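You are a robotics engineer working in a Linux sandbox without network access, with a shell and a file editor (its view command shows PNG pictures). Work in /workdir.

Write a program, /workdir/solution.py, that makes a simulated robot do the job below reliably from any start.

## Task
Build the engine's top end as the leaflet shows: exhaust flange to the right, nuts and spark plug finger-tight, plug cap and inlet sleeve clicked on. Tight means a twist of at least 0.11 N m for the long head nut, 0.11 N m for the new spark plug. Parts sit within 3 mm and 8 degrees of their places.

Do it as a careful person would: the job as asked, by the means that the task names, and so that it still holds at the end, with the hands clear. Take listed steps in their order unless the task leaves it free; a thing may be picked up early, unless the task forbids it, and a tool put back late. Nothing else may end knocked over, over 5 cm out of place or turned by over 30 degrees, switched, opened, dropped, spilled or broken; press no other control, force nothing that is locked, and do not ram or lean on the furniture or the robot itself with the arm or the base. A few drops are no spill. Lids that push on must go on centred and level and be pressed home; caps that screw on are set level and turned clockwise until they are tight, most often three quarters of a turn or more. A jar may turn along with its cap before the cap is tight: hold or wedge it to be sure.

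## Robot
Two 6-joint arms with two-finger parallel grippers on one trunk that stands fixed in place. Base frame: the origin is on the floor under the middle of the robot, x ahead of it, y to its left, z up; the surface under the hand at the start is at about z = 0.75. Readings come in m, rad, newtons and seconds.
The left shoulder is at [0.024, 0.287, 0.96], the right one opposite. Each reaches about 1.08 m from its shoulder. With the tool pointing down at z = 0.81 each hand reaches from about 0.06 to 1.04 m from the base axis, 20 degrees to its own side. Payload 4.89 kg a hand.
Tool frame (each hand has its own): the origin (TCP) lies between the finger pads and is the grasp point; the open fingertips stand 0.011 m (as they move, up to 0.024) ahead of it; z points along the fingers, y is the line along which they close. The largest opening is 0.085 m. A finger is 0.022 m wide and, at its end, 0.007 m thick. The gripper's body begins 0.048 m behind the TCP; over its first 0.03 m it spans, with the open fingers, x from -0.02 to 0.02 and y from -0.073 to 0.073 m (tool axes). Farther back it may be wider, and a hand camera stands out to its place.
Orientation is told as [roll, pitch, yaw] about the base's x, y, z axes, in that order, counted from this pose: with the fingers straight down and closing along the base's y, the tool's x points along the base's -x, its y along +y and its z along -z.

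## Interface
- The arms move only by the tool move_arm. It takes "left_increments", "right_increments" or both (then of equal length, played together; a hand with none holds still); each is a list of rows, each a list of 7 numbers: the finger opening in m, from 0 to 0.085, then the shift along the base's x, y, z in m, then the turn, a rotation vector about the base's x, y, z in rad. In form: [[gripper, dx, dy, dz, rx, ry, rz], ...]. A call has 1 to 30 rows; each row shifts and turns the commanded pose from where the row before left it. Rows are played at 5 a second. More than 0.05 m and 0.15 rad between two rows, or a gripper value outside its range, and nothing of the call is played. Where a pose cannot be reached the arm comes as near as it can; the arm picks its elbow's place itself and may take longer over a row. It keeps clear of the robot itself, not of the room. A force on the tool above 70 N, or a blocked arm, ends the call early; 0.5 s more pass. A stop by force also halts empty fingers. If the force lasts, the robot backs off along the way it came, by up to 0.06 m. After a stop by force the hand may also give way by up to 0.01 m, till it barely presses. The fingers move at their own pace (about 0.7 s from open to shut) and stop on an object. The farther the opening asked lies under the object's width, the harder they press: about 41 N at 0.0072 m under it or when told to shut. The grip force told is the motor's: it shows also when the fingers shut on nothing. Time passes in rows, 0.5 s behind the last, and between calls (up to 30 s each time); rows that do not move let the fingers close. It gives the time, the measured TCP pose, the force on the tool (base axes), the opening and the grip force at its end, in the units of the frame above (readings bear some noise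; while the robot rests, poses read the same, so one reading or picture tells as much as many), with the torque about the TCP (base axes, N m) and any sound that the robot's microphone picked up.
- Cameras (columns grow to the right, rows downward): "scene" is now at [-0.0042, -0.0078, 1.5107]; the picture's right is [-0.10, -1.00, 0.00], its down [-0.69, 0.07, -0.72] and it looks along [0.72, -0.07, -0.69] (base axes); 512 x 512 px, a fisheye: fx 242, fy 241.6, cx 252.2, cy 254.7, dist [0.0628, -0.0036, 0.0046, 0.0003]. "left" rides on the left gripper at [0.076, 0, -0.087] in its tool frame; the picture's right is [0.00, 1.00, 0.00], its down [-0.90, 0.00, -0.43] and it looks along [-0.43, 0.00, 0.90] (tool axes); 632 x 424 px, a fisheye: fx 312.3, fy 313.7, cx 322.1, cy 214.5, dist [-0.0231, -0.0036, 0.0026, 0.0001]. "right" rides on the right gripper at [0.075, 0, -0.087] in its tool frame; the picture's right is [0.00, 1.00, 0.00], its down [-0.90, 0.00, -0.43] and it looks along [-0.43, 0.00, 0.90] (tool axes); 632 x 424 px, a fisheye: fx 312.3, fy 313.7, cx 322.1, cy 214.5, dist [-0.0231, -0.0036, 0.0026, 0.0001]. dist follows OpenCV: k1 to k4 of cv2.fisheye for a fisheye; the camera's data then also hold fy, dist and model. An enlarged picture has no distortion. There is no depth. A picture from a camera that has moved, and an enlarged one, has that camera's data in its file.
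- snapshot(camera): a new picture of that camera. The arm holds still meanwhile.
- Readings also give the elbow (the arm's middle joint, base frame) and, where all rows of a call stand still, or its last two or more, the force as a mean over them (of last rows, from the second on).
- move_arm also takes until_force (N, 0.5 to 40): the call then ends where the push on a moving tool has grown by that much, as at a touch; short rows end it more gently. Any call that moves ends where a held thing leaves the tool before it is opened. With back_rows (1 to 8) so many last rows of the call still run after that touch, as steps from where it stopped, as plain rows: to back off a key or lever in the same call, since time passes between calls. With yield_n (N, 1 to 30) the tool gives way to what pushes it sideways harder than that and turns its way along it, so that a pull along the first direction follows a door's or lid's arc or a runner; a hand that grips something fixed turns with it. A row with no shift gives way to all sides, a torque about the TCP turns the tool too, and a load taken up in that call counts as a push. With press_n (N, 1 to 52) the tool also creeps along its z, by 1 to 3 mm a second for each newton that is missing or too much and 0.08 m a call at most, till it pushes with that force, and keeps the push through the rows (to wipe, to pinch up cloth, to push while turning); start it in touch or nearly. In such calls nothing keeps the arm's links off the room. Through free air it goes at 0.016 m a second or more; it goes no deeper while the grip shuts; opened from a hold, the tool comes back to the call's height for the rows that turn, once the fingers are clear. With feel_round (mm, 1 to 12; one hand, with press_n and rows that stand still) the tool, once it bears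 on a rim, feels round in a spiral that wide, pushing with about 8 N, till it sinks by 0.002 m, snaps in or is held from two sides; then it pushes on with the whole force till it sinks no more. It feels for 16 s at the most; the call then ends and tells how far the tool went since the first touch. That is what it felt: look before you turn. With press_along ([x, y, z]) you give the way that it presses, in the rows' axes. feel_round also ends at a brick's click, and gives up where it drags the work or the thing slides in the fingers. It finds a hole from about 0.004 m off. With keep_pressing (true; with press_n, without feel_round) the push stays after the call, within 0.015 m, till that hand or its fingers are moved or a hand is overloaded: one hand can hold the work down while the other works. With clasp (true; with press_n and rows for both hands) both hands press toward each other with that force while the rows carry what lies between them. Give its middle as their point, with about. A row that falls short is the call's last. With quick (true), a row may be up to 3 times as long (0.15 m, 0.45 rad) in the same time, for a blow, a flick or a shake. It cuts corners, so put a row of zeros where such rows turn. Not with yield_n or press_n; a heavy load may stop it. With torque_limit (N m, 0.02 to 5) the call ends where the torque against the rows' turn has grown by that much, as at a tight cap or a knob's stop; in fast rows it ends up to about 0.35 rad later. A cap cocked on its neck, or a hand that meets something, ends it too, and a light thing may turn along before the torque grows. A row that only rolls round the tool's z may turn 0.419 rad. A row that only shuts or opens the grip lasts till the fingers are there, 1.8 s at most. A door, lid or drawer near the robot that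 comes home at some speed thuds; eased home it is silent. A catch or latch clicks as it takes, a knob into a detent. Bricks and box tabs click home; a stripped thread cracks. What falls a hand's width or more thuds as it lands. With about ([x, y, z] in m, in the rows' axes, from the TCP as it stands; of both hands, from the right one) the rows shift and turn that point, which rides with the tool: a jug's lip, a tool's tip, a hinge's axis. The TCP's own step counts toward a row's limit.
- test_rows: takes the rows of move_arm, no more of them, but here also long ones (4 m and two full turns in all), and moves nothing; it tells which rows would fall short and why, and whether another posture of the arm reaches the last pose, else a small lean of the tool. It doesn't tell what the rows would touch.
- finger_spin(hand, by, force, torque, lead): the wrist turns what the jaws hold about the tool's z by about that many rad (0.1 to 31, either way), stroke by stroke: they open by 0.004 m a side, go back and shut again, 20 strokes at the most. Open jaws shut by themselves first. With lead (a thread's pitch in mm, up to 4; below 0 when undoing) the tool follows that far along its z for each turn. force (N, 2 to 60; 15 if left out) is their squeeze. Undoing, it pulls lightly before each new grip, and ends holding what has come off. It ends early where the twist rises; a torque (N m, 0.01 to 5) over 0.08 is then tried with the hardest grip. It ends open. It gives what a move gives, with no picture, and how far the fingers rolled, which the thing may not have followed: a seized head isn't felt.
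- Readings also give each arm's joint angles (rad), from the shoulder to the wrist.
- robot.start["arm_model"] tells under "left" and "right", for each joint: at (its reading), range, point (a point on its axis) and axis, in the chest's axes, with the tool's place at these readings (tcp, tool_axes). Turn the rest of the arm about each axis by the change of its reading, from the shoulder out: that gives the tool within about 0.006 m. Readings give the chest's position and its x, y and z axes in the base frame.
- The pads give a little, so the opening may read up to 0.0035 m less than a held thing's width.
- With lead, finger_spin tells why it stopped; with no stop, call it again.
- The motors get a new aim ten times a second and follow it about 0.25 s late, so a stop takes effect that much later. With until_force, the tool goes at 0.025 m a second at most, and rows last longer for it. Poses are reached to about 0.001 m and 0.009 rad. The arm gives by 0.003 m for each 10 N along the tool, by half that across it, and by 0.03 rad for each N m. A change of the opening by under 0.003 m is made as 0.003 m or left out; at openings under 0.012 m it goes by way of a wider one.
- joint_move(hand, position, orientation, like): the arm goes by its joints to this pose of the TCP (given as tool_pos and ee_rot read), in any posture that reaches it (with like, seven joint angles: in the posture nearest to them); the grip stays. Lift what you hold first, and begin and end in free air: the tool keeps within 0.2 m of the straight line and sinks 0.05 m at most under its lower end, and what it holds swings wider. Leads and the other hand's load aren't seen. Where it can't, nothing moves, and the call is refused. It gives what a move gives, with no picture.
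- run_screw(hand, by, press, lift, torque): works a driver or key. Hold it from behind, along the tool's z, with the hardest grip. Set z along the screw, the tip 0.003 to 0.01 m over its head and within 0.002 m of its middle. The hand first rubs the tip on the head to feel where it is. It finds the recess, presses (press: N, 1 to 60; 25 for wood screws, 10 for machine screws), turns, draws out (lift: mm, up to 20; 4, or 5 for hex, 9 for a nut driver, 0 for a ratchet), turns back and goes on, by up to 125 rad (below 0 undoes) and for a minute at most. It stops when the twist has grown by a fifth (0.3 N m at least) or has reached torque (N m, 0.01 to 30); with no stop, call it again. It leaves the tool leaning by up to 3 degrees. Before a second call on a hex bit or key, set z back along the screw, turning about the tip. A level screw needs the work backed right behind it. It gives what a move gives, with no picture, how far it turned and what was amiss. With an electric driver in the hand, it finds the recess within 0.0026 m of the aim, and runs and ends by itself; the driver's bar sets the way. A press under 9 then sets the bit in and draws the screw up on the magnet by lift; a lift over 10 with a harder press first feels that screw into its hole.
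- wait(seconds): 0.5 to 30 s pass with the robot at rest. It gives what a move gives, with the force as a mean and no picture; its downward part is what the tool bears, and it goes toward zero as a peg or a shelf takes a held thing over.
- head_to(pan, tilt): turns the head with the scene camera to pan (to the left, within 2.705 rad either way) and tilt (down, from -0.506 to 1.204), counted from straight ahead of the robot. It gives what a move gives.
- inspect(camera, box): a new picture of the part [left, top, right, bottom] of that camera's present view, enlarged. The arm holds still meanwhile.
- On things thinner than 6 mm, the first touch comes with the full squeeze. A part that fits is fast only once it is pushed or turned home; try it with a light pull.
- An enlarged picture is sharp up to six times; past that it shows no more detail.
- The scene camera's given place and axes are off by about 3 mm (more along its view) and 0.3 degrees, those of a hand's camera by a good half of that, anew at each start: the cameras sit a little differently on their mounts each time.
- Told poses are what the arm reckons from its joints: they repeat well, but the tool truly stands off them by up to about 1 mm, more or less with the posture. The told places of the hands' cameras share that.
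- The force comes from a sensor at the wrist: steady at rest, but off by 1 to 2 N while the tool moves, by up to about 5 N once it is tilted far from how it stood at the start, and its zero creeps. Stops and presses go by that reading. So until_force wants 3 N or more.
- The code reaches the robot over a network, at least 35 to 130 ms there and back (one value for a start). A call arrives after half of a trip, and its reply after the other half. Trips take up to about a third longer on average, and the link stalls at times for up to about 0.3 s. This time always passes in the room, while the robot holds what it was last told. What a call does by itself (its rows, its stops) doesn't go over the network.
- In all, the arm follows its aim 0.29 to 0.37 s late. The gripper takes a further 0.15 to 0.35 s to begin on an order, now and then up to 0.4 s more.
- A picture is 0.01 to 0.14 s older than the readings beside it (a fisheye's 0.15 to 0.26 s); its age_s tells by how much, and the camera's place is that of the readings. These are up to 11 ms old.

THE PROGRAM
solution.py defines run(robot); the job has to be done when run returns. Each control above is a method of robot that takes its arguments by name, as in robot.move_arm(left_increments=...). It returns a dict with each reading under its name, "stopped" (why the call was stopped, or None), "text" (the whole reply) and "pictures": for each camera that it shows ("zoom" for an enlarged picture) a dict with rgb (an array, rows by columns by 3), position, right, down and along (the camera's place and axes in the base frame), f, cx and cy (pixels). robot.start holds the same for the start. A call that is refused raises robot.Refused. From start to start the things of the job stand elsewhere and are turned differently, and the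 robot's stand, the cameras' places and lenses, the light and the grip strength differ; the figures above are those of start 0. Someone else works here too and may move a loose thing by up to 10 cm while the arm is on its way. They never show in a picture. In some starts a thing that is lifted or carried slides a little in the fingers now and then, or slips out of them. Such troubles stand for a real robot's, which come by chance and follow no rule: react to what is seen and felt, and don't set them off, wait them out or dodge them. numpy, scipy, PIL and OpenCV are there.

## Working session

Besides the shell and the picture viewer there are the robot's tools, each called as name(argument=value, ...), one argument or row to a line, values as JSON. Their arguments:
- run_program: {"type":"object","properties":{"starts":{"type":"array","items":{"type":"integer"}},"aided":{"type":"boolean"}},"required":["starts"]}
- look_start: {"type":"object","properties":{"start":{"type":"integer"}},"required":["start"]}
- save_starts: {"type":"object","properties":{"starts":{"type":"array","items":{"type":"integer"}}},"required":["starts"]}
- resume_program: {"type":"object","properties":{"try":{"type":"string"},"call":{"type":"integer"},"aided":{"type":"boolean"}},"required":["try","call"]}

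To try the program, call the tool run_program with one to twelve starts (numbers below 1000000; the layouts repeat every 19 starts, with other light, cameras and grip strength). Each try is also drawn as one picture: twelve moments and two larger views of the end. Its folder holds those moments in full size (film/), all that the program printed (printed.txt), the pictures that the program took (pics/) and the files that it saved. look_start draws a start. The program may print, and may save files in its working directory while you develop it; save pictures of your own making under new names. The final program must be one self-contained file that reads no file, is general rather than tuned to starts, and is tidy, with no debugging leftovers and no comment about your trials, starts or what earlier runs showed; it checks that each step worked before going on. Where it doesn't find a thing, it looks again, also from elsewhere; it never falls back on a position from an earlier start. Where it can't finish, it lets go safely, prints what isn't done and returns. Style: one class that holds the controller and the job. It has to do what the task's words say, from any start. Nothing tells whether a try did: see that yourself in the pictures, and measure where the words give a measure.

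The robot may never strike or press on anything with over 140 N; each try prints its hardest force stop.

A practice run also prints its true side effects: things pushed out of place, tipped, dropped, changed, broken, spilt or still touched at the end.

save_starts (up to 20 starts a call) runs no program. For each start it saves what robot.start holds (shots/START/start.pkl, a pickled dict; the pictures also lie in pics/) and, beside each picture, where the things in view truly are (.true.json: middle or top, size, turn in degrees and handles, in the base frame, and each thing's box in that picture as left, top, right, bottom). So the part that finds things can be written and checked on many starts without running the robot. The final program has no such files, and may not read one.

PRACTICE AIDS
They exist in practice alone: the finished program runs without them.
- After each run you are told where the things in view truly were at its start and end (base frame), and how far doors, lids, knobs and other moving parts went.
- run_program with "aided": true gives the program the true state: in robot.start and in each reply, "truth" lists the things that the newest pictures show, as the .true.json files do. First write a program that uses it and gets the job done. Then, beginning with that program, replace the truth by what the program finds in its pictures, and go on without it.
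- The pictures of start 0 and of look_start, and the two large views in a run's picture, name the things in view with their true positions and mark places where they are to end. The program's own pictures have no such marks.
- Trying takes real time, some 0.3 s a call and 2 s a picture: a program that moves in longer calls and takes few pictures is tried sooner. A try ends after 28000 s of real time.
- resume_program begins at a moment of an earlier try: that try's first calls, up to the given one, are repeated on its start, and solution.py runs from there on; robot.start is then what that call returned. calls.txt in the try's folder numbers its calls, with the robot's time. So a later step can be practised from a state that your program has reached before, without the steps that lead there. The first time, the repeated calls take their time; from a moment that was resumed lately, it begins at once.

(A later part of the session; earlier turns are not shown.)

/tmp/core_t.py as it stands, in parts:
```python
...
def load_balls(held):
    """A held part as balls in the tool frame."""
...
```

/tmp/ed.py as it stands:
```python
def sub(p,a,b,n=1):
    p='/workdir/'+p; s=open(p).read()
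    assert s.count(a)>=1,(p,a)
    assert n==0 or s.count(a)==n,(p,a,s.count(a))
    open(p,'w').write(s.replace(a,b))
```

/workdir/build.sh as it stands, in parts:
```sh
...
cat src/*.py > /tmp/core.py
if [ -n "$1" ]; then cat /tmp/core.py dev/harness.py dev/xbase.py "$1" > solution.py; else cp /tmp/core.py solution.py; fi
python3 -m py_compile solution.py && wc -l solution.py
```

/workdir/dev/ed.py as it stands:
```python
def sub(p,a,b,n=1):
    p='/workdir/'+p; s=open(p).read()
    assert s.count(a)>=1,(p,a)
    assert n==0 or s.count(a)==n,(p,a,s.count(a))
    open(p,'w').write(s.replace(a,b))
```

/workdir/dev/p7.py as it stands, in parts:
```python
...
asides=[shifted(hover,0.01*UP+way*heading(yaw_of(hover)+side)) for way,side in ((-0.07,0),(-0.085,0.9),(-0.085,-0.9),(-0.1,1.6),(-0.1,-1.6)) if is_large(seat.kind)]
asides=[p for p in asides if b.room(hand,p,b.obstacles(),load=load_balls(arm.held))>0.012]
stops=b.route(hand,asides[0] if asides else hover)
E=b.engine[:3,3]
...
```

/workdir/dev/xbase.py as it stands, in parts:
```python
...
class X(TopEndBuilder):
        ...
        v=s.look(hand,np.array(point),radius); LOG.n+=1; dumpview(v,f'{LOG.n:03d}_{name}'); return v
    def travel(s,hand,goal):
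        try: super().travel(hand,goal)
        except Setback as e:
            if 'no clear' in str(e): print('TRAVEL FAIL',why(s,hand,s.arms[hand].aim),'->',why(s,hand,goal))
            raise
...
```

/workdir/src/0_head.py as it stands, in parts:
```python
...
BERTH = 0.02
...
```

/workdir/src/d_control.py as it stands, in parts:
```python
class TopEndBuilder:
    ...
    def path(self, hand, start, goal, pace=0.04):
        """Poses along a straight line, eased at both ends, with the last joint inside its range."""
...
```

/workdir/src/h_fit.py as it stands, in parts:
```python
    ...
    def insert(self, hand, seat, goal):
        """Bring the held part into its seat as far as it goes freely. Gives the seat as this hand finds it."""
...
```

```bash
cd /workdir && cat src/c1_kinds.py
```

```text
# ---------------------------------------------------------------- the parts, in millimetres
# A shape gives its edges as seen from an eye, tells which points lie inside it, and lists the
# boxes (low corner, high corner, rounding) that it fills.

def square(half):
    return [(a * half, b * half) for a, b in QUARTERS]


def hexagon(flat):
    return [flat / np.cos(np.pi / 6) * heading(np.pi / 6 + k * np.pi / 3)[:2] for k in range(6)]


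def stud_holes(radius, z, shade=0):
    return np.vstack([ring(radius, z, x, y, shade, 16) for x, y in square(32.5)])


def post(radius, low, high, x=0.0, y=0.0):
    return (x - radius, y - radius, low), (x + radius, y + radius, high), radius


def slab(half, low, high):
    return (-half, -half, low), (half, half, high), 10


def turned_shape(sections, bore=0.0, depth=np.inf, mouth=None):
    """Sections (top, radius, is a hexagon) stacked along z, bored from a mouth at the bottom to a depth."""
    tops = np.array([section[0] for section in sections], float)
    height = tops[-1]

    def edges(eye):
        found = [ring(radius, z) for radius, z in ((mouth or bore, 0), (bore, height)) if bore and z < depth]
        for low, (high, radius, six) in zip([0, *tops], sections):
            count = int(2 + (high - low) / 1.5)
            if six:
                found += [outline(hexagon(radius), z, count=5) for z in (low, high)]
                found += [line([*corner, low], [*corner, high], count=count) for corner in hexagon(radius)]
            else:
                found += [ring(radius, z, count=int(20 + 2 * radius)) for z in (low, high)]
                found += [flanks(eye, radius, low, high, count=count)]
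        return np.vstack(found)

    def inside(points):
        radius, six = np.array(sections, float)[np.minimum(np.searchsorted(tops, points[:, 2]), len(tops) - 1), 1:].T
        out = np.hypot(points[:, 0], points[:, 1])
        flat = abs(points @ np.transpose([heading(k * np.pi / 3) for k in range(3)])).max(1)
        return ((np.where(six, flat, out) < radius - 0.15) & (abs(points[:, 2] - height / 2) < height / 2 - 0.15)
                & ((out > bore + 0.15) | (points[:, 2] > depth) | (bore == 0)))

    return dict(edges=edges, inside=inside, solids=[post(radius * (1.155 if six else 1), low, high)
                                                    for low, (high, radius, six) in zip([0, *tops], sections)])


def polished(shape, cone):
    """A tube whose sides mirror their surroundings: from within cone of its axis only the nearer end shows."""
    def edges(eye):
        found = shape["edges"](eye)
        if abs(unit(eye)[2]) < np.cos(cone):
            return found
        return found[found[:, 2] == (found[:, 2].max() if eye[2] > 0 else 0)]

    return {**shape, "edges": edges}


def gasket_shape(bore, hole):
    found = np.vstack([outline(square(45), 1.5, count=20, trim=12), ring(bore, 1.5, count=64), stud_holes(hole, 1.5)])
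    return dict(edges=lambda eye: found, inside=lambda points: points[:, 2] < 0, solids=[slab(45, 0, 1.5)])


def barrel_shape():
    found = np.vstack([outline(square(45), 70, -1, 20, trim=12), ring(28.5, 69, shade=1, count=64), stud_holes(6.05, 70, 1)])
    return dict(edges=lambda eye: found, inside=lambda points: points[:, 2] < 0,
                solids=[slab(52, 0, 65), slab(45, 0, 70), ((40, -18, 15), (66, 18, 52), 0)])


def head_shape():
    fins = [(x, y, 16.5) for x in (-15, -7.5, 0, 7.5, 15) for y in (-33.5, 33.5)]
    fins += [(side * x, 0, 15.3) for x in (20, 27.3, 34.6, 42, 49.3) for side in (-1, 1)]
    found = np.vstack([outline(square(52), 12, count=20, trim=15), stud_holes(4.6, 15, 1), stud_holes(10.2, 15),
                       ring(7.4, 18, shade=1), ring(12.7, 18),
                       *[line([x + side * 1.2, y - half, 30], [x + side * 1.2, y + half, 30], count=3)
                         for x, y, half in fins for side in (-1, 1)]])
    middle, half = np.array([(x, y) for x, y, _ in fins]), np.array([(1.1, half) for _, _, half in fins])

    def inside(points):
        return (points[:, 2] < 29.8) & (abs(points[:, None, :2] - middle) < half).all(-1).any(-1)

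    groups = [((x - wide, y - long, 0), (x + wide, y + long, 30), 0) for side in (-1, 1)
              for x, y, wide, long in ((0, side * 33.5, 16.2, 16.5), (side * 34.65, 0, 15.85, 15.3))]
    return dict(edges=lambda eye: found, inside=inside, solids=[slab(52, 0, 11.5), *groups])


def engine_shape():
    fixed = np.vstack([outline([(77.8, 95.7), (-107.6, 95.7), (-107.6, -95.7), (77.8, -95.7)], 3.6, count=24),
                       outline(square(46), 48, -1, 16, trim=12), ring(25.65, 110, shade=-1, count=48),
                       ring(11.1, 53.4, -82, shade=1), ring(13.6, 53.4, -82), stud_holes(3, 153)])

    def inside(points):
        x, y, z = points.T
        return ((np.hypot(x, y) < 26) & (z < 109)) | ((abs(x) < 60) & (abs(y) < 50) & (z < 40)) | (
            (np.hypot(x + 82, y) < 17) & (z < 50))

    solids = [((-108, -96, 0), (78, 96, 3.6), 0), ((-57, -86, 0), (-34, 86, 17), 0), ((34, -86, 0), (57, 86, 17), 0),
              ((-102, -22, 0), (0, 22, 42), 0), ((-65, -55, 0), (65, 55, 36), 0), slab(46, 0, 48),
              post(13.6, 0, 53.4, -82), post(27.5, 0, 110), *[post(4, 0, 153, x, y) for x, y in square(32.5)]]
    return dict(edges=lambda eye: np.vstack([fixed, *[flanks(eye, 3.95, low, high, x, y, shade) for x, y in square(32.5)
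                                                     for low, high, shade in ((100, 135, 1), (141, 151, 0))]]),
                inside=inside, solids=solids)


# ---------------------------------------------------------------- grips

def pinch(point, width, yaw=0.0, lean=0.0, cant=0.0, cost=0.0):
    """A grip: the tool in the part's frame, with the middle of the fingertips at a point."""
    tips = downward(np.array(point) * MM, yaw, lean) @ frame(axes=turn([cant, 0, 0]))
    return SimpleNamespace(tool=tips @ frame([0, 0, -tip_reach(width * MM)]), width=width * MM, cost=cost + abs(lean) + abs(cant))


def top_grips(depth, width, yaws=(0.0,), x=0.0, y=0.0, leans=(0, -0.12, 0.12, -0.25, 0.25), cants=(0,), cost=0.0):
    """Grips from above whose lowest finger corner stands at the height depth."""
    return [pinch((x, y, depth + 11 * abs(np.sin(lean))), width, yaw, lean, cant, cost)
            for yaw, lean, cant in itertools.product(yaws, leans, cants)]


def side_grips(length, lies_at, *places):
    """Grips on a part that lies on its side. Those that lean towards its top can stand it up;
    the others, and those on its two ends, serve to take it out of a tight place."""
    def depth(slant):
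        return min(lies_at - 0.9 - 11 * abs(np.sin(slant)), 7)

    grips = []
    for rank, (along, width) in enumerate(places):
        grips += [pinch((-depth(slant), 0, along), width, np.pi, slant - np.pi / 2, cost=rank) for slant in (0.44, 0.52, 0.0, -0.3, -0.5)]
        grips += [pinch((-2, 0, along), width, np.pi, -np.pi / 2, cost=rank + 0.3)]
    for side, aside in itertools.product((-1, 1), (0, -6, 6)):
        grip = pinch((aside, 0, -depth(0)), length, cost=3 + abs(aside) / 20)
        grip.tool = frame([0, 0, length / 2 * MM], np.array([[0, 0, 1], [side, 0, 0], [0, side, 0]])) @ grip.tool
        grips.append(grip)
    return grips


def moved(grip, aside, deeper=0.0):
    """The grip with the tool shifted along its own x and z."""
    grip.tool = grip.tool @ frame(np.array([aside, 0, deeper]) * MM)
    return grip


def corner_grips(width, yaws=(0.0,), x=0.0):
    """Steep grips for a thin part that lies on the bench: only the corners of the pads get low enough beside it."""
    return [moved(pinch((x, 0, 0), width, yaw, lean, cost=cost), 11.8) for yaw in yaws for lean, cost in ((-0.8, 0), (-0.65, 0.6))]


def web_grips(bore):
    """Grips on a gasket's web, with one finger in the bore."""
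    inner = np.sqrt(bore ** 2 - 11 ** 2)
    return [grip for aside in (0, -3, 3) for grip in
            top_grips(-6, 45 - inner, SIDEWAYS, -(45 + inner) / 2, aside, (0,) if aside else (0, -0.15, 0.15),
                      (0, -0.11, 0.11, -0.2, 0.2), abs(aside) / 3)] + corner_grips(45 - bore, SIDEWAYS, -(45 + bore) / 2)


def rim_grips():
    """Grips across a washer, with the fingers mostly to one side of it. The steep ones suit a washer that leans."""
    return [moved(pinch((0, 0, 1.2), 19, 0, lean), aside, 4.2)
            for aside in (-7, 7) for lean in (0, -0.12, 0.12, -0.35, 0.35, -0.65, 0.65)] + corner_grips(19)


def wall_grips():
    return [grip for k in range(4) for grip in
            top_grips(61, 25.7, np.add(SIDEWAYS, k * np.pi / 2), *(39.15 * heading(k * np.pi / 2)[:2]))]


def kind(name, shape, grips, count=1, period=0.0, lies=None, reversible=False, squeeze=12.0, spare=4.0, pokes=(), hue=None):
    """A sort of part.

    It looks the same after a turn by period (0: any turn). If it can lie on its side, lies is the height
    of its axis, followed by where along it to grip and its width there, the best place first. A grip still
    holds if taken higher by spare. pokes are ways to press on it with the fingertips. hue is a tone axis
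    and the least amount by which the part outdoes steel along it.
    """
    low, high = np.min([s[0] for s in shape["solids"]], 0) * MM, np.max([s[1] for s in shape["solids"]], 0) * MM
    return SimpleNamespace(name=name, grips=grips, count=count, period=period, reversible=reversible, pokes=pokes, hue=hue,
                           side_grips=lies and side_grips(high[2] / MM, *lies), lies_at=lies and lies[0] * MM, squeeze=squeeze * MM,
                           spare=spare * MM, low=low, high=high, height=high[2], radius=np.hypot(high[0], high[2] / 2), **shape)


SIDEWAYS = (-np.pi / 2, np.pi / 2)
ENGINE = kind("engine", engine_shape(), [], period=2 * np.pi)
DOWEL = kind("hollow dowel", polished(turned_shape([(16, 5.6, False)], 4.4), 0.72),
             top_grips(2.5, 11.5, leans=(-0.45, -0.55)) + top_grips(5, 11.5, leans=[0], cost=1),
             2, lies=(5.75, (11, 11.5)), reversible=True)
FOOT_GASKET = kind("green foot gasket", gasket_shape(29.3, 6.2), web_grips(29.3), period=np.pi / 2, squeeze=3, spare=7,
                   pokes=[pinch((47, 0, 2), 0, 0, lean) for lean in (0.25, 0.35)], hue=(1, 0.13))
BARREL = kind("cylinder barrel", barrel_shape(), wall_grips(), period=2 * np.pi)
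FLANGE = kind("exhaust flange", turned_shape([(10.3, 13.5, False), (14.3, 17.9, False)]), [])
HEAD_GASKET = kind("copper head gasket", gasket_shape(28.8, 4.5), web_grips(28.8), period=np.pi / 2, squeeze=7, spare=7, hue=(0, 0.4))
HEAD = kind("cylinder head", head_shape(), top_grips(18, 32.4, SIDEWAYS, y=30) + top_grips(18, 30.6, (0, np.pi), x=31, cost=0.1),
            period=np.pi)
WASHER = kind("head washer", turned_shape([(2.4, 9.5, False)], 4.6), rim_grips(), 4, squeeze=3.5)
NUT = kind("long head nut", polished(turned_shape([(24, 6.5, True)], 4.2), 0.33), top_grips(14.5, 13, [np.pi / 2], leans=[0]),
           4, period=np.pi / 3, lies=(6.5, (12, 15)), reversible=True)
PLUG = kind("new spark plug", turned_shape([(12, 7, False), (17, 10, False), (27, 10.5, True), (59, 5.9, False), (66, 3, False)]),
            top_grips(31, 11.8, [np.pi / 2], leans=[0]), period=np.pi / 3, lies=(10.5, (42, 11.8), (21, 24)))
CAP = kind("red plug cap", turned_shape([(35, 10, False), (46, 5.5, False)], 6.3, 30), top_grips(14, 20), lies=(10, (20, 20)), squeeze=8,
           pokes=top_grips(46, 0, leans=(0, -0.06, 0.06)))
SLEEVE = kind("inlet sleeve", turned_shape([(top, 18.4 if top < 13 else 17.3, False) for top in (2.7, 9, 12, 21.7, 28, 32)], 12.9, mouth=15.7),
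              top_grips(13, 35), lies=(18.4, (16, 35)), squeeze=4, pokes=top_grips(32, 23, leans=(0, -0.06, 0.06)))
KINDS = [DOWEL, FOOT_GASKET, BARREL, HEAD_GASKET, HEAD, WASHER, NUT, PLUG, CAP, SLEEVE]

# The bench, the walls, the shelves and the holders that are fixed beside the engine, in its frame.
GASKET_RACK = (-144, 290, 0), (85, 378, 3)
WASHER_RAIL = (-143, -156, 0), (35, -142, 12)
PLUG_BLOCK = (-134, -361, 0), (-94, -321, 20)
BENCH = (-192, -660, -50), (410, 452, 0)
BOARDS = [GASKET_RACK, ((-143, -164, 0), (35, -134, 3)), ENGINE.solids[0][:2]]
HOLDERS = [*BOARDS[:2], ((-144, 308, 0), (85, 316, 12)), ((-144, 352, 0), (85, 360, 12)), WASHER_RAIL, PLUG_BLOCK]
WALLS = [((-600, -775, -750), (600, -675, 1500)), ((430, -700, -750), (530, 1200, 1500)), ((-35, 460, -750), (450, 1500, 1500))]


# ---------------------------------------------------------------- the leaflet

def step(sort, place, height, entry=153, let_go=None, free=None, yaw=0.0, finish="set", guide=ENGINE):
    """A part's seat in the engine's frame.

    Its bottom first meets its guide at the height entry. The hand goes no lower with it than let_go.
    If it is to be screwed or clicked on, it first has to sink to the height free without force.
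    """
    sunk = free or let_go or height
    return SimpleNamespace(kind=sort, pose=upright(np.array([*place, height]) * MM, yaw), finish=finish, guide=guide,
                           entry=(entry - height) * MM, let_go=((let_go or height) - height) * MM, free=(sunk - height) * MM,
                           beyond=(sunk - height if finish == "click" else 0 if let_go else 3) * MM)


MIDDLE, STUDS = (0, 0), square(32.5)
LEAFLET = [step(DOWEL, STUDS[1], 48), step(DOWEL, STUDS[3], 48),
           step(FOOT_GASKET, MIDDLE, 48, let_go=118),
           step(BARREL, MIDDLE, 49.5, yaw=-np.pi / 2),
           step(HEAD_GASKET, MIDDLE, 119.5, let_go=127.5),
           step(HEAD, MIDDLE, 121, let_go=131, yaw=np.pi / 2),
           *[step(WASHER, stud, 136, let_go=149.5) for stud in STUDS],
           *[step(NUT, STUDS[k], 138.4, free=150, finish="screw") for k in (0, 2, 1, 3)],
           step(PLUG, MIDDLE, 128, entry=139, free=136, finish="screw", guide=HEAD),
           step(CAP, MIDDLE, 168, entry=194, free=180, finish="click", guide=PLUG),
           step(SLEEVE, (-82, 0), 44, entry=53.4, free=50, finish="click")]


def seat_for(sort):
    return next(seat for seat in LEAFLET if seat.kind is sort)


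# ---------------------------------------------------------------- measuring parts

def middle_of(sort, pose):
    return carry(pose, [0, 0, sort.height / 2])


def solids(sort, pose):
    return [box(pose, *solid) for solid in sort.solids]


def is_large(sort):
    return sort.high[0] > 0.04


def is_lying(pose):
    return bool(abs(pose[2, 2]) < 0.7)


def is_upright(pose):
    return bool(pose[2, 2] >= 0.7)


def is_home(seat, pose):
    miss = (pose - seat.pose)[:3, 3]
    twist = wrap(yaw_of(pose) - yaw_of(seat.pose), seat.kind.period) if is_large(seat.kind) else 0
    return (np.linalg.norm(miss[:2]) < 2.5 * MM and abs(miss[2]) < (3 if seat.finish == "set" else 4) * MM
            and angle_between(pose[:3, 2], UP) < 0.09 and abs(twist) < 0.12)


def end_for_end(sort, pose):
    return pose @ frame([0, 0, sort.height], turn([np.pi, 0, 0]))


def likenesses(sort, pose):
    """The poses in which a part looks as it does in this one."""
    if is_lying(pose):
        return [pose, end_for_end(sort, pose)][:1 + sort.reversible]
    return [pose @ upright((0, 0, 0), yaw) for yaw in np.arange(0, 6.28, sort.period or np.pi / 12)]


def quarter_turns(pose):
    return [pose @ upright((0, 0, 0), k * np.pi / 2) for k in range(4)]


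def mistakable(sort, pose):
    """The poses of a part that a plan view hardly tells from this one."""
    if sort is WASHER and pose[2, 2] < 0.99:
        hinge, foot = unit(swing(UP, pose[:3, 2])), pose[:3, 3] - sort.high[0] * np.hypot(*pose[:2, 2]) * UP
        return [frame(foot + sort.high[0] * np.sin(tilt) * UP, turn(hinge * tilt)) for tilt in (0, 0.25, 0.5, 0.7)]
    return [pose, end_for_end(sort, pose)] if sort is SLEEVE else quarter_turns(pose)[:1 + (sort is HEAD)]


def leanings(sort, pose, eye):
    """Poses in which a large part, propped on something, would look from an eye much as it does lying level."""
    mark = 0.7 * sort.height
    at = carry(pose, [0, 0, mark])
    for tilt, way, level in itertools.product((0.18, 0.33, 0.48), degrees(0, 360, 45), mistakable(sort, pose)):
        axes = turn(heading(way) * tilt) @ level[:3, :3]
        rise = 1.1 * sort.high[1] * np.sin(tilt) - mark * (1 - np.cos(tilt))
        yield frame(at + (eye - at) * rise / (eye - at)[2] - mark * axes[:, 2], axes)


def load_balls(held):
    """A held part as balls in the tool frame."""
    low, high = held.kind.low, held.kind.high
    radius = min(0.012, (high - low).min() / 2)
    lines = [np.linspace(a + radius, b - radius, int((b - a) / 0.02) + 2) for a, b in zip(low, high)]
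    points = carry(held.grip, list(itertools.product(*lines)))
    return np.column_stack([points, np.full(len(points), radius)])


def seen_edges(sort, pose, view, screens=()):
    """A part's edges, in its own frame, that neither itself, the fingers nor other boxes hide."""
    eye = carry(inverse(pose), view.pose[:3, 3])
    edges = sort.edges(eye / MM) * [MM, MM, MM, 1, 1, 1, 1]
    edges = unhidden(edges, eye, lambda points: sort.inside(points / MM))
    return edges[~hidden(carry(pose, edges[:, :3]), view.pose[:3, 3], [*screens, *view.fingers])]


def nudged(pose, values, axes, pivot):
    """A pose shifted along and turned about the given axes, the turn being about pivot."""
    spin = turn(axes @ values[3:6])
    return frame(pivot + spin @ (pose[:3, 3] - pivot) + axes @ values[:3], spin @ pose[:3, :3])


def fit_part(sort, pose, views, spread, axes=np.eye(3), screens=()):
    """The pose of a part that suits the pictures best, and how well. spread: three shifts, three turns."""
    spread = np.array(spread, float)
    for share in (1, 0.6, 0.3):
        seen = [(view, seen_edges(sort, pose, view, screens)) for view in views]
        seen = [(view, edges[in_picture(view, carry(pose, edges[:, :3]))]) for view, edges in seen]
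        seen = [(view, edges) for view, edges in seen if len(edges) > 12]
        if not seen:
            return pose, 0.0
        start, pivot = pose, middle_of(sort, pose)

        def scene(values):
            return [(view, placed(nudged(start, values, axes, pivot), edges)) for view, edges in seen]

        values, quality = fit_edges(scene, share * spread, (0.7, 0.5, 0.4), sweep=share > 0.5)
        pose = nudged(start, values, axes, pivot)
    return pose, quality


def flange_side(pose, view):
    """A barrel's pose, turned by quarters to where a picture shows its exhaust flange, and by what margin."""
    shown = [(fit_part(FLANGE, way @ lying([52 * MM, 0, 34 * MM], 0), [view], [0.5 * MM] * 3 + [0] * 3, screens=solids(BARREL, way)[:2])[1], way)
             for way in quarter_turns(pose)]
    shown.sort(key=lambda side: -side[0])
    return shown[0][1], shown[0][0] - shown[1][0]
```

```bash
cd /workdir && cat src/b_space.py src/c2_find.py; cat dev/p1.py | head -40; cat dev/rep.sh
```

```text
# ---------------------------------------------------------------- room for the hand

def box(pose, low, high, corner=0.0):
    """A box between two corners (mm) in a pose, its upright edges rounded by corner."""
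    low, high = np.array(low) * MM, np.array(high) * MM
    return carry(pose, (low + high) / 2), pose[:3, :3], (high - low) / 2, corner * MM


def box_distances(points, boxes):
    """Signed distances, points by boxes."""
    def outside(a, b):
        return np.hypot(np.maximum(a, 0), np.maximum(b, 0)) + np.minimum(np.maximum(a, b), 0)

    middle, axes, half, corner = (np.array(column) for column in zip(*boxes))
    x, y, z = (abs((points[None] - middle[:, None]) @ axes) - half[:, None]).T
    return outside(outside(x + corner, y + corner) - corner, z)


def hidden(points, eye, boxes):
    """Which points the boxes, taken with square corners, hide from an eye."""
    covered = np.zeros(len(points), bool)
    for middle, axes, half, _ in boxes:
        start, way = (eye - middle) @ axes, (points - eye) @ axes + 1e-12
        a, b = (-half - start) / way, (half - start) / way
        covered |= np.maximum(np.minimum(a, b).max(1), 0) < np.minimum(np.maximum(a, b).min(1), 0.998)
    return covered


def clearances(balls, boxes):
    return box_distances(balls[:, :3], boxes).min(1) - balls[:, 3]


def tip_reach(opening):
    """How far the fingertips stand ahead of the TCP."""
    return float(np.interp(opening / MM, [0, 12, 25, 40, 60, 85], [24.3, 24.3, 23.8, 22.5, 18.7, 11.0])) * MM


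def lowest_tip(tool):
    """The height of the fingertips' lowest corner."""
    return carry(tool, [[x, 0, tip_reach(0.02)] for x in (-0.011, 0.011)])[:, 2].min()


def hand_balls(opening):
    """The gripper with its camera as balls (x, y, z, radius) in the tool frame."""
    half, tip = opening / 2 / MM, tip_reach(opening) / MM
    balls = [(0, 0, -118, 39), (0, 0, -155, 39), (0, 0, -195, 41), (-42, 0, -92, 17), (-42, 0, -108, 17),
             (82, 0, -97, 21), (55, 0, -114, 10), (0, 0, -68, 22)]
    for side in (-1, 1):
        for x in (-7.5, 0, 7.5):
            balls += [(x, side * (half + 3.5), tip - back, 3.5) for back in (3.5, 9, 16, 24, 32)]
        for x in (-5, 5):
            balls += [(x, side * (half + 7), tip - back, 6.5) for back in (12, 22, 32)]
            balls += [(x, side * (half + out), tip - 45, 10) for out in (9, 22)]
            balls += [(x, side * (half / 2 + 38), tip / 2 - 57, 11), (x, side * 64, -68 - half / 3, 11)]
        balls += [(0, side * 20, -48, 20), (0, side * 30, -80, 21)]
    return np.array(balls) * MM


def finger_boxes(tool, opening):
    """The fingers and their links, for what they hide from the camera."""
    half, tip = opening / 2 / MM, tip_reach(opening) / MM
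    return [box(tool, (-x, min(side * inner, side * outer), tip - far), (x, max(side * inner, side * outer), tip - near))
            for side in (-1, 1) for x, inner, outer, near, far in
            ((11.5, half + 0.6, half + 8, 0, 40), (9, half + 6, half + 14, 5, 40), (20, half + 1, half + 50, 36, 110))]


def finger_edges(opening):
    """The borders of the grey strip that each finger shows the camera, in the tool frame."""
    half, tip = opening / 2 / MM, tip_reach(opening) / MM
    found = []
    for side in (-1, 1):
        inner, outer = side * (half + 1.4), side * (half + 6.5)
        found += [line([11, inner, tip - 36], [11, inner, tip - 6], side, 40),
                  line([11, outer, tip - 16], [11, outer, tip - 36], side, 40),
                  line([11, outer - side, tip - 37.4], [11, inner + side, tip - 37.4], side, 60)]
    return np.vstack(found) * [MM, MM, MM, 1, 1, 1, 1]


def unhidden(edges, eye, inside):
    """The edges from which the way to the eye does not pass through a solid."""
    steps = np.geomspace(0.8, 130, 36) * MM
    points = edges[:, None, :3] + unit(eye - edges[:, :3])[:, None] * steps[:, None]
    return edges[~inside(points.reshape(-1, 3)).reshape(len(edges), -1).any(1)]


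# ---------------------------------------------------------------- finding things on the bench
# A tone is a colour relative to the bench's blue: warmth, greenness and lightness, each with its
# tolerance. That holds under any light and for any camera. Wood half counts as bench, and glare as glossy.

TONE_AXES = np.array([[1, -0.5, 1 / 3], [0, 1, 1 / 3], [-1, -0.5, 1 / 3]], np.float32)
TONES = {"bench": ((0.02, 0, 0), (0.12, 0.05, 0.9)), "steel": ((0.35, 0, 0.15), (0.17, 0.05, 0.7)),
         "white": ((0.33, 0, 0.5), (0.2, 0.05, 0.35)), "dark": ((0.35, 0, -0.6), (0.14, 0.05, 0.4)),
         "brass": ((0.72, 0.17, 0), (0.3, 0.08, 0.9)), "orange": ((1.3, 0.12, 0), (0.5, 0.12, 0.8)),
         "copper": ((1.15, 0.01, 0), (0.4, 0.07, 0.8)), "red": ((1.25, -0.38, -0.3), (0.45, 0.15, 0.8)),
         "green": ((0.27, 0.27, 0), (0.15, 0.09, 0.6)), "glossy": ((1.1, 0.02, 0), (0.45, 0.07, 0.8)),
         "wood": ((0.88, 0.09, 0), (0.25, 0.07, 0.7))}


def plan_of(view, centre, half, step):
    """A picture as a map of the bench round a point, with a layer for each tone and edge direction."""
    points = plan_grid(frame(centre), half, step)
    colours = sample(view, project(view, points))
    logs = np.log(colours + 0.04)
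    tones = logs @ TONE_AXES
    cool = abs(tones[..., 0] - np.nanpercentile(tones[..., 0], 15)) < 0.1
    tones -= np.median(tones[cool], axis=0)
    layers = [np.exp(-0.5 * (((tones - mean) / spread) ** 2).sum(-1)) for mean, spread in TONES.values()]
    layers[0] = np.maximum(layers[0], 0.5 * layers[-1])
    layers[-2] = np.maximum(layers[-2], 0.8 * (colours[..., 0] > 0.96))
    across, along = (cv2.Sobel(logs, cv2.CV_32F, *order, scale=0.25) for order in ((0, 1), (1, 0)))
    for angle in np.arange(8) * np.pi / 8:
        square_on, sideways = (np.linalg.norm(across * np.cos(a) + along * np.sin(a), axis=-1) for a in (angle + np.pi / 2, angle))
        layers.append(cv2.dilate(np.nan_to_num(np.tanh(np.maximum(square_on - sideways, 0) / 0.3)), np.ones((2, 2))))
    layers = np.nan_to_num(np.array(layers, np.float32))
    layers[:, [0, -1]] = layers[:, :, [0, -1]] = 0
    return SimpleNamespace(layers=layers, origin=points[0, 0], step=step, eye=view.pose[:3, 3], centre=centre, half=half)


def blank_out(plan, boxes):
    """Wipe from a plan what the boxes hide."""
    points = plan_grid(frame(plan.centre), plan.half, 2 * MM)
    clear = ~hidden(points.reshape(-1, 3), plan.eye, boxes).reshape(points.shape[:2])
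    plan.layers *= cv2.resize(clear.astype(np.float32), plan.layers.shape[1:])


def template(sort, pose, yaws, **spots):
    """How a thing looks from above in a pose over the origin: its edges, and spots (mm) of each tone."""
    view = SimpleNamespace(pose=frame([0, 0, 2]), fingers=[])
    edges = placed(pose, seen_edges(sort, pose, view))
    edges = edges[abs(edges[:, 5]) < 0.5]
    return SimpleNamespace(kind=sort, pose=pose, yaws=np.array(yaws), edges=edges[::1 + len(edges) // 90],
                           spots=[(list(TONES).index(tone), carry(pose, at[:, :3] * MM)) for tone, at in spots.items()])


def layer_values(plan, layers, points, places, yaw):
    """A plan's values under a template's points, for each place of the template."""
    enlarged = (plan.eye[2] - plan.origin[2]) / (plan.eye[2] - plan.origin[2] - points[:, 2:])
    at = places[:, None, :2] + (points @ turn(UP * yaw).T)[:, :2] - plan.eye[:2]
    cells = np.clip(np.rint((plan.eye[:2] + at * enlarged - plan.origin[:2]) / plan.step), 0, plan.layers.shape[1] - 1).astype(int)
    return plan.layers[layers, cells[..., 0], cells[..., 1]]


def tone_match(plan, pattern, places, yaw):
    shares = [layer_values(plan, layer, points, places, yaw).mean(1) for layer, points in pattern.spots]
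    return np.prod(shares, axis=0) ** (1 / len(shares))


def edge_match(plan, pattern, places, yaw):
    directions = np.rint((np.arctan2(pattern.edges[:, 4], pattern.edges[:, 3]) + yaw) * 8 / np.pi).astype(int) % 8
    return layer_values(plan, len(TONES) + directions, pattern.edges[:, :3], places, yaw).mean(1)


def matches(plan, pattern, reach, count):
    """The best poses of a template within reach of the plan's centre, with their scores."""
    def scores(places, yaws):
        return np.array([tone_match(plan, pattern, places, yaw) * edge_match(plan, pattern, places, yaw) for yaw in yaws])

    places = plan_grid(frame(plan.centre), reach, plan.step * (1 if len(pattern.yaws) == 1 else 2)).reshape(-1, 3)
    layer, points = pattern.spots[0]
    hue = np.max([layer_values(plan, layer, points[::2], places, yaw).mean(1) for yaw in pattern.yaws[::9]], axis=0)
    best = np.argsort(-hue)[:30000 // len(pattern.yaws[::3])]
    places = places[best[hue[best] > 0.15]]
    rough, found = scores(places, pattern.yaws[::3]).max(0), []
    while len(found) < count and rough.max(initial=0) > 0.08:
        seed = places[rough.argmax()]
        rough[np.linalg.norm(places - seed, axis=1) < 0.8 * pattern.kind.radius] = 0
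        near = plan_grid(frame(seed), 3 * plan.step, plan.step).reshape(-1, 3)
        fine = scores(near, pattern.yaws)
        yaw, place = np.unravel_index(fine.argmax(), fine.shape)
        found.append((float(fine.max()), upright(near[place], pattern.yaws[yaw]) @ pattern.pose))
    return sorted(found, key=lambda match: -match[0])


def degrees(start, stop, step):
    return np.radians(np.arange(start, stop, step))


def stripes(x, ys, low, high, count=4):
    """Spots along z on the upper side of a part that lies down."""
    return np.vstack([line([x, side * y, low], [x, side * y, high], count=count) for y in ys for side in (-1, 1)])


def standing(sort, rest=0, holder=None, usual=True, fair=0.36, **spots):
    """The template of an upright part, on the bench or at a height in its holder. A match counts from the score fair."""
    yaws = degrees(0, np.degrees(sort.period) - 1, 2.5) if sort.period else [0.0]
    return SimpleNamespace(**vars(template(sort, frame(rest * MM * UP), yaws, **spots)), holder=holder, usual=usual, fair=fair)


def laid(sort, usual=True, fair=0.36, **spots):
    """The template of a part on its side, with the bench all round it."""
    out, length = sort.high[0] / MM + 3.5, sort.height / MM
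    rim = np.vstack([stripes(0, [out], 0, length), *[line([0, -3, z], [0, 3, z], count=3) for z in (-4.5, length + 4.5)]])
    pattern = template(sort, lying([-sort.height / 2, 0, sort.lies_at], 0), degrees(0, 180 if sort.reversible else 360, 4), **spots, bench=rim)
    return SimpleNamespace(**vars(pattern), holder=None, usual=usual, fair=fair)


def propped(tilt, side):
    """The template of a washer that leans on one side of its rail."""
    pose = frame(WASHER.high[0] * np.sin(tilt) * UP, turn([-side * tilt, 0, 0]))
    middle = np.mean(WASHER_RAIL, axis=0)[1] + 14 * side
    beside = (WASHER_RAIL[0][0], middle - 3, 0), (WASHER_RAIL[1][0], middle + 3, 3)
    return SimpleNamespace(**vars(template(WASHER, pose, [0.0], steel=ring(7, 2.4, count=12))), holder=beside, usual=False, fair=0.4)


def sheet_shape():
    found = line([0, 212, 0], [0, -212, 0], count=40), line([0, -212, 0], [120, -212, 0]), line([120, 212, 0], [0, 212, 0])
    return dict(edges=lambda eye: np.vstack(found), inside=lambda points: points[:, 2] < -9, solids=[((0, -212, -8), (304, 212, 2), 0)])


SHEET = kind("leaflet", sheet_shape(), [])
SHEET_LOOK = template(SHEET, frame(axes=turn([0, -np.radians(61), 0])), degrees(-21, 22, 1.5),
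                      white=np.vstack([line([x, -200, 0], [x, 200, 0], count=20) for x in (12, 70)]),
                      bench=np.vstack([line([-12, -230, 0], [-12, 230, 0]), *[line([0, y, 0], [30, y, 0], count=4) for y in (-230, 230)]]))
ENGINE_LOOK = template(ENGINE, frame(), degrees(-12, 13, 2),
                       orange=np.vstack([line([-95, side * 30, 4], [-95, side * 88, 4], count=6) for side in (-1, 1)]
                                        + [line([-20, side * 80, 4], [20, side * 80, 4], count=4) for side in (-1, 1)]),
                       steel=ring(15, 110, count=6))
WEBS = np.vstack([ring(37, 1.5, count=3, arc=(a - 0.5, a + 0.5)) for a in degrees(0, 360, 90)])
PART_LOOKS = [
    standing(FOOT_GASKET, 12, GASKET_RACK, green=WEBS),
    standing(HEAD_GASKET, 12, GASKET_RACK, fair=0.56, glossy=WEBS),
    standing(BARREL, fair=0.45, white=WEBS + [0, 0, 68.5, 0, 0, 0, 0], copper=line([64, -8, 49], [64, 8, 49], count=4)),
    standing(HEAD, steel=ring(42, 15, count=16), bench=ring(72, 12, count=16)),
    standing(FOOT_GASKET, usual=False, green=WEBS),
    standing(HEAD_GASKET, usual=False, glossy=WEBS, bench=ring(20, count=8)),
    standing(WASHER, 12, WASHER_RAIL, white=ring(7, 2.4, count=12), wood=ring(1.5, count=4)),
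    standing(PLUG, 6, PLUG_BLOCK, white=ring(4.5, 59, count=12), steel=ring(8.5, 27, count=12)),
    laid(CAP, red=np.vstack([stripes(7, [3, 7.5], 1, 34), stripes(4, [3], 37, 45, 2)])),
    standing(CAP, fair=0.4, red=np.vstack([ring(3, 46, count=4), ring(8, 35, count=12)]), bench=ring(15, 35, count=12)),
    laid(PLUG, white=stripes(5, [2], 29, 57), dark=stripes(6, [2, 4], 2, 11, 2)),
    standing(PLUG, usual=False, white=ring(4.5, 59, count=12), steel=ring(8.5, 27, count=12), bench=ring(17, 22, count=12)),
    standing(SLEEVE, dark=ring(15.5, 32, count=16), bench=ring(24, 25, count=16)),
    laid(SLEEVE, usual=False, dark=stripes(13, [3, 8, 13], 11, 20)),
    laid(NUT, brass=stripes(4, [2, 5.5], 1, 23)),
    standing(NUT, fair=0.28, brass=np.vstack([ring(5.6, 24, count=12), ring(2, 24, count=4)]), bench=ring(12, 20, count=12)),
    standing(WASHER, usual=False, fair=0.4, steel=ring(7, 2.4, count=12), bench=np.vstack([ring(2, count=6), ring(13, count=8)])),
    *[propped(tilt, side) for tilt in (0.25, 0.65) for side in (-1, 1)],
    standing(DOWEL, fair=0.52, steel=ring(5, 16, count=12), bench=ring(8.5, 14, count=12)),
    laid(DOWEL, usual=False, fair=0.45, steel=stripes(5, [1, 4], 1, 15))]


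def hue_share(sort, pose, engine, view):
    """How much of a gasket on the engine has its colour, judged against the top of the piston."""
    def tones(points):
        return (np.log(sample(view, project(view, points[None])) + 0.04) @ TONE_AXES)[0, :, sort.hue[0]]

    webs = carry(pose, WEBS[:, :3] * MM)
    webs = webs[in_picture(view, webs) & ~hidden(webs, view.pose[:3, 3], [*view.fingers, *solids(ENGINE, engine)[7:]])]
    steel = np.median(tones(carry(engine, ring(8, 110, count=8)[:, :3] * MM)))
    return float(np.mean(tones(webs) - steel > sort.hue[1])) if len(webs) else 0.0


def sighting(sort, pose, eye, pattern=None, score=1.1):
    """A loose part as last seen; a score over 1 is a fair match."""
    return SimpleNamespace(kind=sort, pose=pose, eye=eye, pattern=pattern, score=score, views=[])


def distinct(parts):
    """Sighted parts without those that are a larger or clearer one seen again or mistaken."""
    kept = []
    for part in sorted(parts, key=lambda part: -min(part.score, 1.6 + 0.05 * part.score) * part.kind.radius ** 0.3):
        middle = middle_of(part.kind, part.pose)
        core = carry(part.pose, [[0, 0, share * part.kind.height] for share in (0.25, 0.5, 0.75)])
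        if is_large(part.kind):
            core = middle + ring(0.025, count=8)[:, :3]
        for other in kept:
            boxes = solids(other.kind, other.pose)
            same = other.kind is part.kind and np.linalg.norm((middle_of(other.kind, other.pose) - middle)[:2]) < part.kind.high[0]
            if same or box_distances(core, boxes).min() < 2 * MM or hidden(middle[None], part.eye, boxes)[0]:
                break
        else:
            kept.append(part)
    return kept
from t import *
from mock import Mock
from truth import truth
exec(open('/workdir/dev/harness.py').read())
byname={k.name:k for k in KINDS}
def setup(s):
    b=TopEndBuilder(Mock(s)); T=truth(s)
    if os.path.exists(f'/tmp/loose{s}.pkl'):
        L=pickle.load(open(f'/tmp/loose{s}.pkl','rb')); b.sheet=L[-1][1]; b.move_map(L[-2][1]); b.loose=[SimpleNamespace(kind=byname[n],pose=p) for n,p in L[:-2]]; return b
    g=[t for t in T if t['name']=='green foot gasket'][0]['centre']
    E=upright([round((g[0]-.805)/.05)*.05+0.7745,round((g[1]-.265)/.05)*.05-0.0693,.75])
    v=make_view(b.reading['pictures']['scene']); b.sheet=shifted(matches(plan_of(v,carry(E,[.22,0,0]),.6,.004),SHEET_LOOK,.22,4)[0][1],-E[:3,3]); b.move_map(E)
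    b.loose=[SimpleNamespace(kind=byname[t['name']],pose=truth_pose(t,byname[t['name']])) for t in T]
    return b
def desc(b,m):
    t=m.start@m.grip.tool; u=m.goal@m.grip.tool
    f=lambda t:f"{np.degrees(angle_between(t[:3,2],-UP)):.0f}d r{b.roll(m.hand,t):.1f} s{b.spare_reach(m.hand,t)*1000:.0f}"
    return f"{m.hand[0]} c{m.cost:.1f} w{m.grip.width*1000:.0f}/{m.opening*1000:.0f} [{f(t)}]>[{f(u)}] {np.round((m.goal[:2,3]-b.engine[:2,3])*1000)}{' LYING' if is_lying(m.goal) else ''}"
if __name__=='__main__':
  quiet=sys.argv[1]=='q'
  for s in map(int,sys.argv[1+quiet:]):
    b=setup(s); T0=time.time()
    print('== start',s,b.engine[:2,3])
    for seat in LEAFLET:
        for k in range(4):
            ps=b.parts_of(seat.kind)
            if not ps: break
            t0=time.time(); m=b.next_move(ps,seat)
            if not m: print(f' {seat.kind.name:20s} NO PLAN !!!!',[np.round((p.pose[:3,3]-b.engine[:3,3])*1000) for p in ps]); break
            odd=is_lying(m.goal) or m.opening-m.grip.width<.008 or m.cost>2.6-1*m.fits or time.time()-t0>8 or m.goal[2,2]<.9999 or (not m.fits and not is_lying(m.start))
            if odd or not quiet: print(f' {"" if m.fits else "  stage "}{seat.kind.name.split()[-1]:8s}',desc(b,m),f'{time.time()-t0:.1f}s')
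            if m.fits: b.loose=[q for q in b.loose if q is not m.part]; break
            m.part.pose=m.goal
        b.fitted.append(SimpleNamespace(kind=seat.kind,pose=b.engine@seat.pose))
    print('   t',round(time.time()-T0))
#!/bin/bash
# rep.sh RUNPREFIX : short report of dev runs
for d in /workdir/runs/$1*; do echo "#### $d"; grep -n "Trying\|While\|Stopped\|Not done\|is built\|Traceback\|Error\|TRAVEL\|SEAT.*None" $d/printed.txt | cut -c1-220; grep -c "  pick" $d/printed.txt; done
```

```bash
cd /workdir && python3 - <<'E'
import sys; sys.path.insert(0,'/workdir/dev')
from ed import sub
sub('dev/xbase.py',"def travel(s,hand,goal):\n        try: super().travel(hand,goal)","def travel(s,hand,goal,*a):\n        try: super().travel(hand,goal,*a)")
for f in ('dev/p6.py','dev/p7.py'):
    sub(f,",load=load_balls(arm.held))",")")
    sub(f,"else hover)","else hover,BERTH)")
E
cat dev/harness.py; cd dev; python3 p7.py 039_start50 2
```

```text
# ======================================================================= DEV
import pickle, time, sys, os
np.set_printoptions(precision=4,suppress=True,linewidth=170)
exec(open('/workdir/dev/show.py').read())
def why(b,hand,pose,opening=None,boxes=None):
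    a=b.arms[hand]; B=boxes or b.obstacles(); L=b.arm_balls(hand,pose)
    if L is None: return f'unreachable spare {b.spare_reach(hand,pose):.3f} roll {b.roll(hand,pose):.2f}'
    hb=hand_balls(a.opening if opening is None else opening); n=len(hb)
    if a.held: hb=np.vstack([hb,load_balls(a.held)])
    balls=np.vstack([L,np.column_stack([carry(pose,hb[:,:3]),hb[:,3]])]); D=box_distances(balls[:,:3],B)-balls[:,3:]; i,j=np.unravel_index(D.argmin(),D.shape)
    return f'room {D.min()*1000:.1f} ball {"arm%d"%i if i<len(L) else ("hand" if i-len(L)<n else "load",np.round(hb[i-len(L)]*1000))} box {j} at {np.round((B[j][0]-b.engine[:3,3])*1000)} half {np.round(B[j][2]*1000)}'
sheet [112.   8.   0.] 1.5000000000000002
1 [ -7. 336.  68.] [ 29. 336.  50.] -90 1.53 room 4.0 ball arm3 box 9 at [211. 979. 375.] half [ 242.  520. 1125.]
2 [ -7. 336.  93.] [ 29. 336.  75.] -90 1.53 room 4.0 ball arm3 box 9 at [211. 979. 375.] half [ 242.  520. 1125.]
3 [ -7. 336. 122.] [ 29. 336. 104.] -90 1.53 room 4.0 ball arm3 box 9 at [211. 979. 375.] half [ 242.  520. 1125.]
4 [ -7. 336. 147.] [ 29. 336. 129.] -90 1.53 room 4.0 ball arm3 box 9 at [211. 979. 375.] half [ 242.  520. 1125.]
5 [ -7. 336. 157.] [ 29. 336. 139.] -90 1.53 room 4.0 ball arm3 box 9 at [211. 979. 375.] half [ 242.  520. 1125.]
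6 [ -9. 330. 158.] [ 27. 330. 140.] -90 1.54 room 4.6 ball arm3 box 9 at [211. 979. 375.] half [ 242.  520. 1125.]
7 [-14. 313. 161.] [ 23. 313. 143.] -90 1.56 room 7.3 ball arm3 box 9 at [211. 979. 375.] half [ 242.  520. 1125.]
8 [-20. 289. 165.] [ 16. 289. 147.] -90 1.6 room 15.0 ball arm3 box 9 at [211. 979. 375.] half [ 242.  520. 1125.]
9 [-28. 261. 169.] [  8. 261. 151.] -90 1.64 room 28.3 ball arm3 box 9 at [211. 979. 375.] half [ 242.  520. 1125.]
10 [-35. 234. 173.] [  1. 234. 155.] -90 1.68 room 44.9 ball arm3 box 9 at [211. 979. 375.] half [ 242.  520. 1125.]
11 [-42. 210. 177.] [ -6. 210. 159.] -90 1.71 room 61.3 ball arm3 box 9 at [211. 979. 375.] half [ 242.  520. 1125.]
12 [-47. 193. 179.] [-11. 192. 161.] -90 1.74 room 73.6 ball arm3 box 9 at [211. 979. 375.] half [ 242.  520. 1125.]
13 [-48. 186. 180.] [-12. 186. 162.] -90 1.75 room 78.5 ball arm3 box 9 at [211. 979. 375.] half [ 242.  520. 1125.]
14 [-47. 184. 181.] [-11. 184. 162.] -91 1.73 room 78.8 ball arm3 box 9 at [211. 979. 375.] half [ 242.  520. 1125.]
15 [-43. 180. 181.] [ -7. 177. 163.] -94 1.69 room 79.8 ball arm3 box 9 at [211. 979. 375.] half [ 242.  520. 1125.]
16 [-38. 172. 182.] [ -2. 167. 164.] -99 1.62 room 80.3 ball ('load', array([ 44., -80.,  17.,   1.])) box 19 at [33. 32. 77.] half [ 4.  4. 76.]
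17 [-30. 163. 184.] [  5. 154. 166.] -104 1.52 room 64.2 ball ('load', array([ 44., -80.,  17.,   1.])) box 19 at [33. 32. 77.] half [ 4.  4. 76.]
18 [-21. 151. 186.] [ 13. 138. 167.] -111 1.42 room 46.5 ball ('load', array([ 44., -80.,  17.,   1.])) box 19 at [33. 32. 77.] half [ 4.  4. 76.]
19 [-11. 139. 187.] [ 21. 121. 169.] -119 1.3 room 29.6 ball ('load', array([ 44., -80.,  17.,   1.])) box 19 at [33. 32. 77.] half [ 4.  4. 76.]
20 [ -0. 125. 190.] [ 29. 103. 171.] -127 1.17 room 19.3 ball ('load', array([ 44., -80.,  17.,   1.])) box 19 at [33. 32. 77.] half [ 4.  4. 76.]
21 [ 11. 111. 192.] [ 36.  85. 174.] -136 1.03 room 21.4 ball ('load', array([ 44., -63.,  17.,   1.])) box 19 at [33. 32. 77.] half [ 4.  4. 76.]
22 [ 22.  97. 194.] [ 43.  68. 176.] -144 0.9 room 22.7 ball ('load', array([ 27., -63.,  17.,   1.])) box 19 at [33. 32. 77.] half [ 4.  4. 76.]
23 [ 33.  83. 196.] [ 50.  52. 178.] -152 0.77 room 24.8 ball ('load', array([ 27., -45.,  17.,   1.])) box 19 at [33. 32. 77.] half [ 4.  4. 76.]
24 [ 43.  71. 198.] [ 55.  37. 180.] -160 0.65 room 26.8 ball ('load', array([ 27., -27.,  17.,   1.])) box 19 at [33. 32. 77.] half [ 4.  4. 76.]
25 [ 52.  59. 200.] [ 60.  24. 181.] -166 0.54 room 26.8 ball ('hand', array([  8., -12.,  21.,   4.])) box 19 at [33. 32. 77.] half [ 4.  4. 76.]
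26 [ 59.  50. 201.] [ 64.  14. 183.] -172 0.45 room 28.9 ball ('hand', array([  8., -12.,  21.,   4.])) box 19 at [33. 32. 77.] half [ 4.  4. 76.]
27 [ 65.  42. 202.] [ 67.   6. 184.] -176 0.38 room 31.1 ball ('load', array([ 27., -10.,  17.,   1.])) box 19 at [33. 32. 77.] half [ 4.  4. 76.]
28 [ 69.  38. 203.] [ 69.   1. 185.] -179 0.34 room 32.2 ball ('load', array([ 44., -10.,  17.,   1.])) box 19 at [33. 32. 77.] half [ 4.  4. 76.]
29 [ 70.  36. 203.] [ 70.  -0. 185.] 180 0.32 room 32.4 ball ('load', array([ 44., -63.,  17.,   1.])) box 22 at [ 32. -33.  77.] half [ 4.  4. 76.]
```

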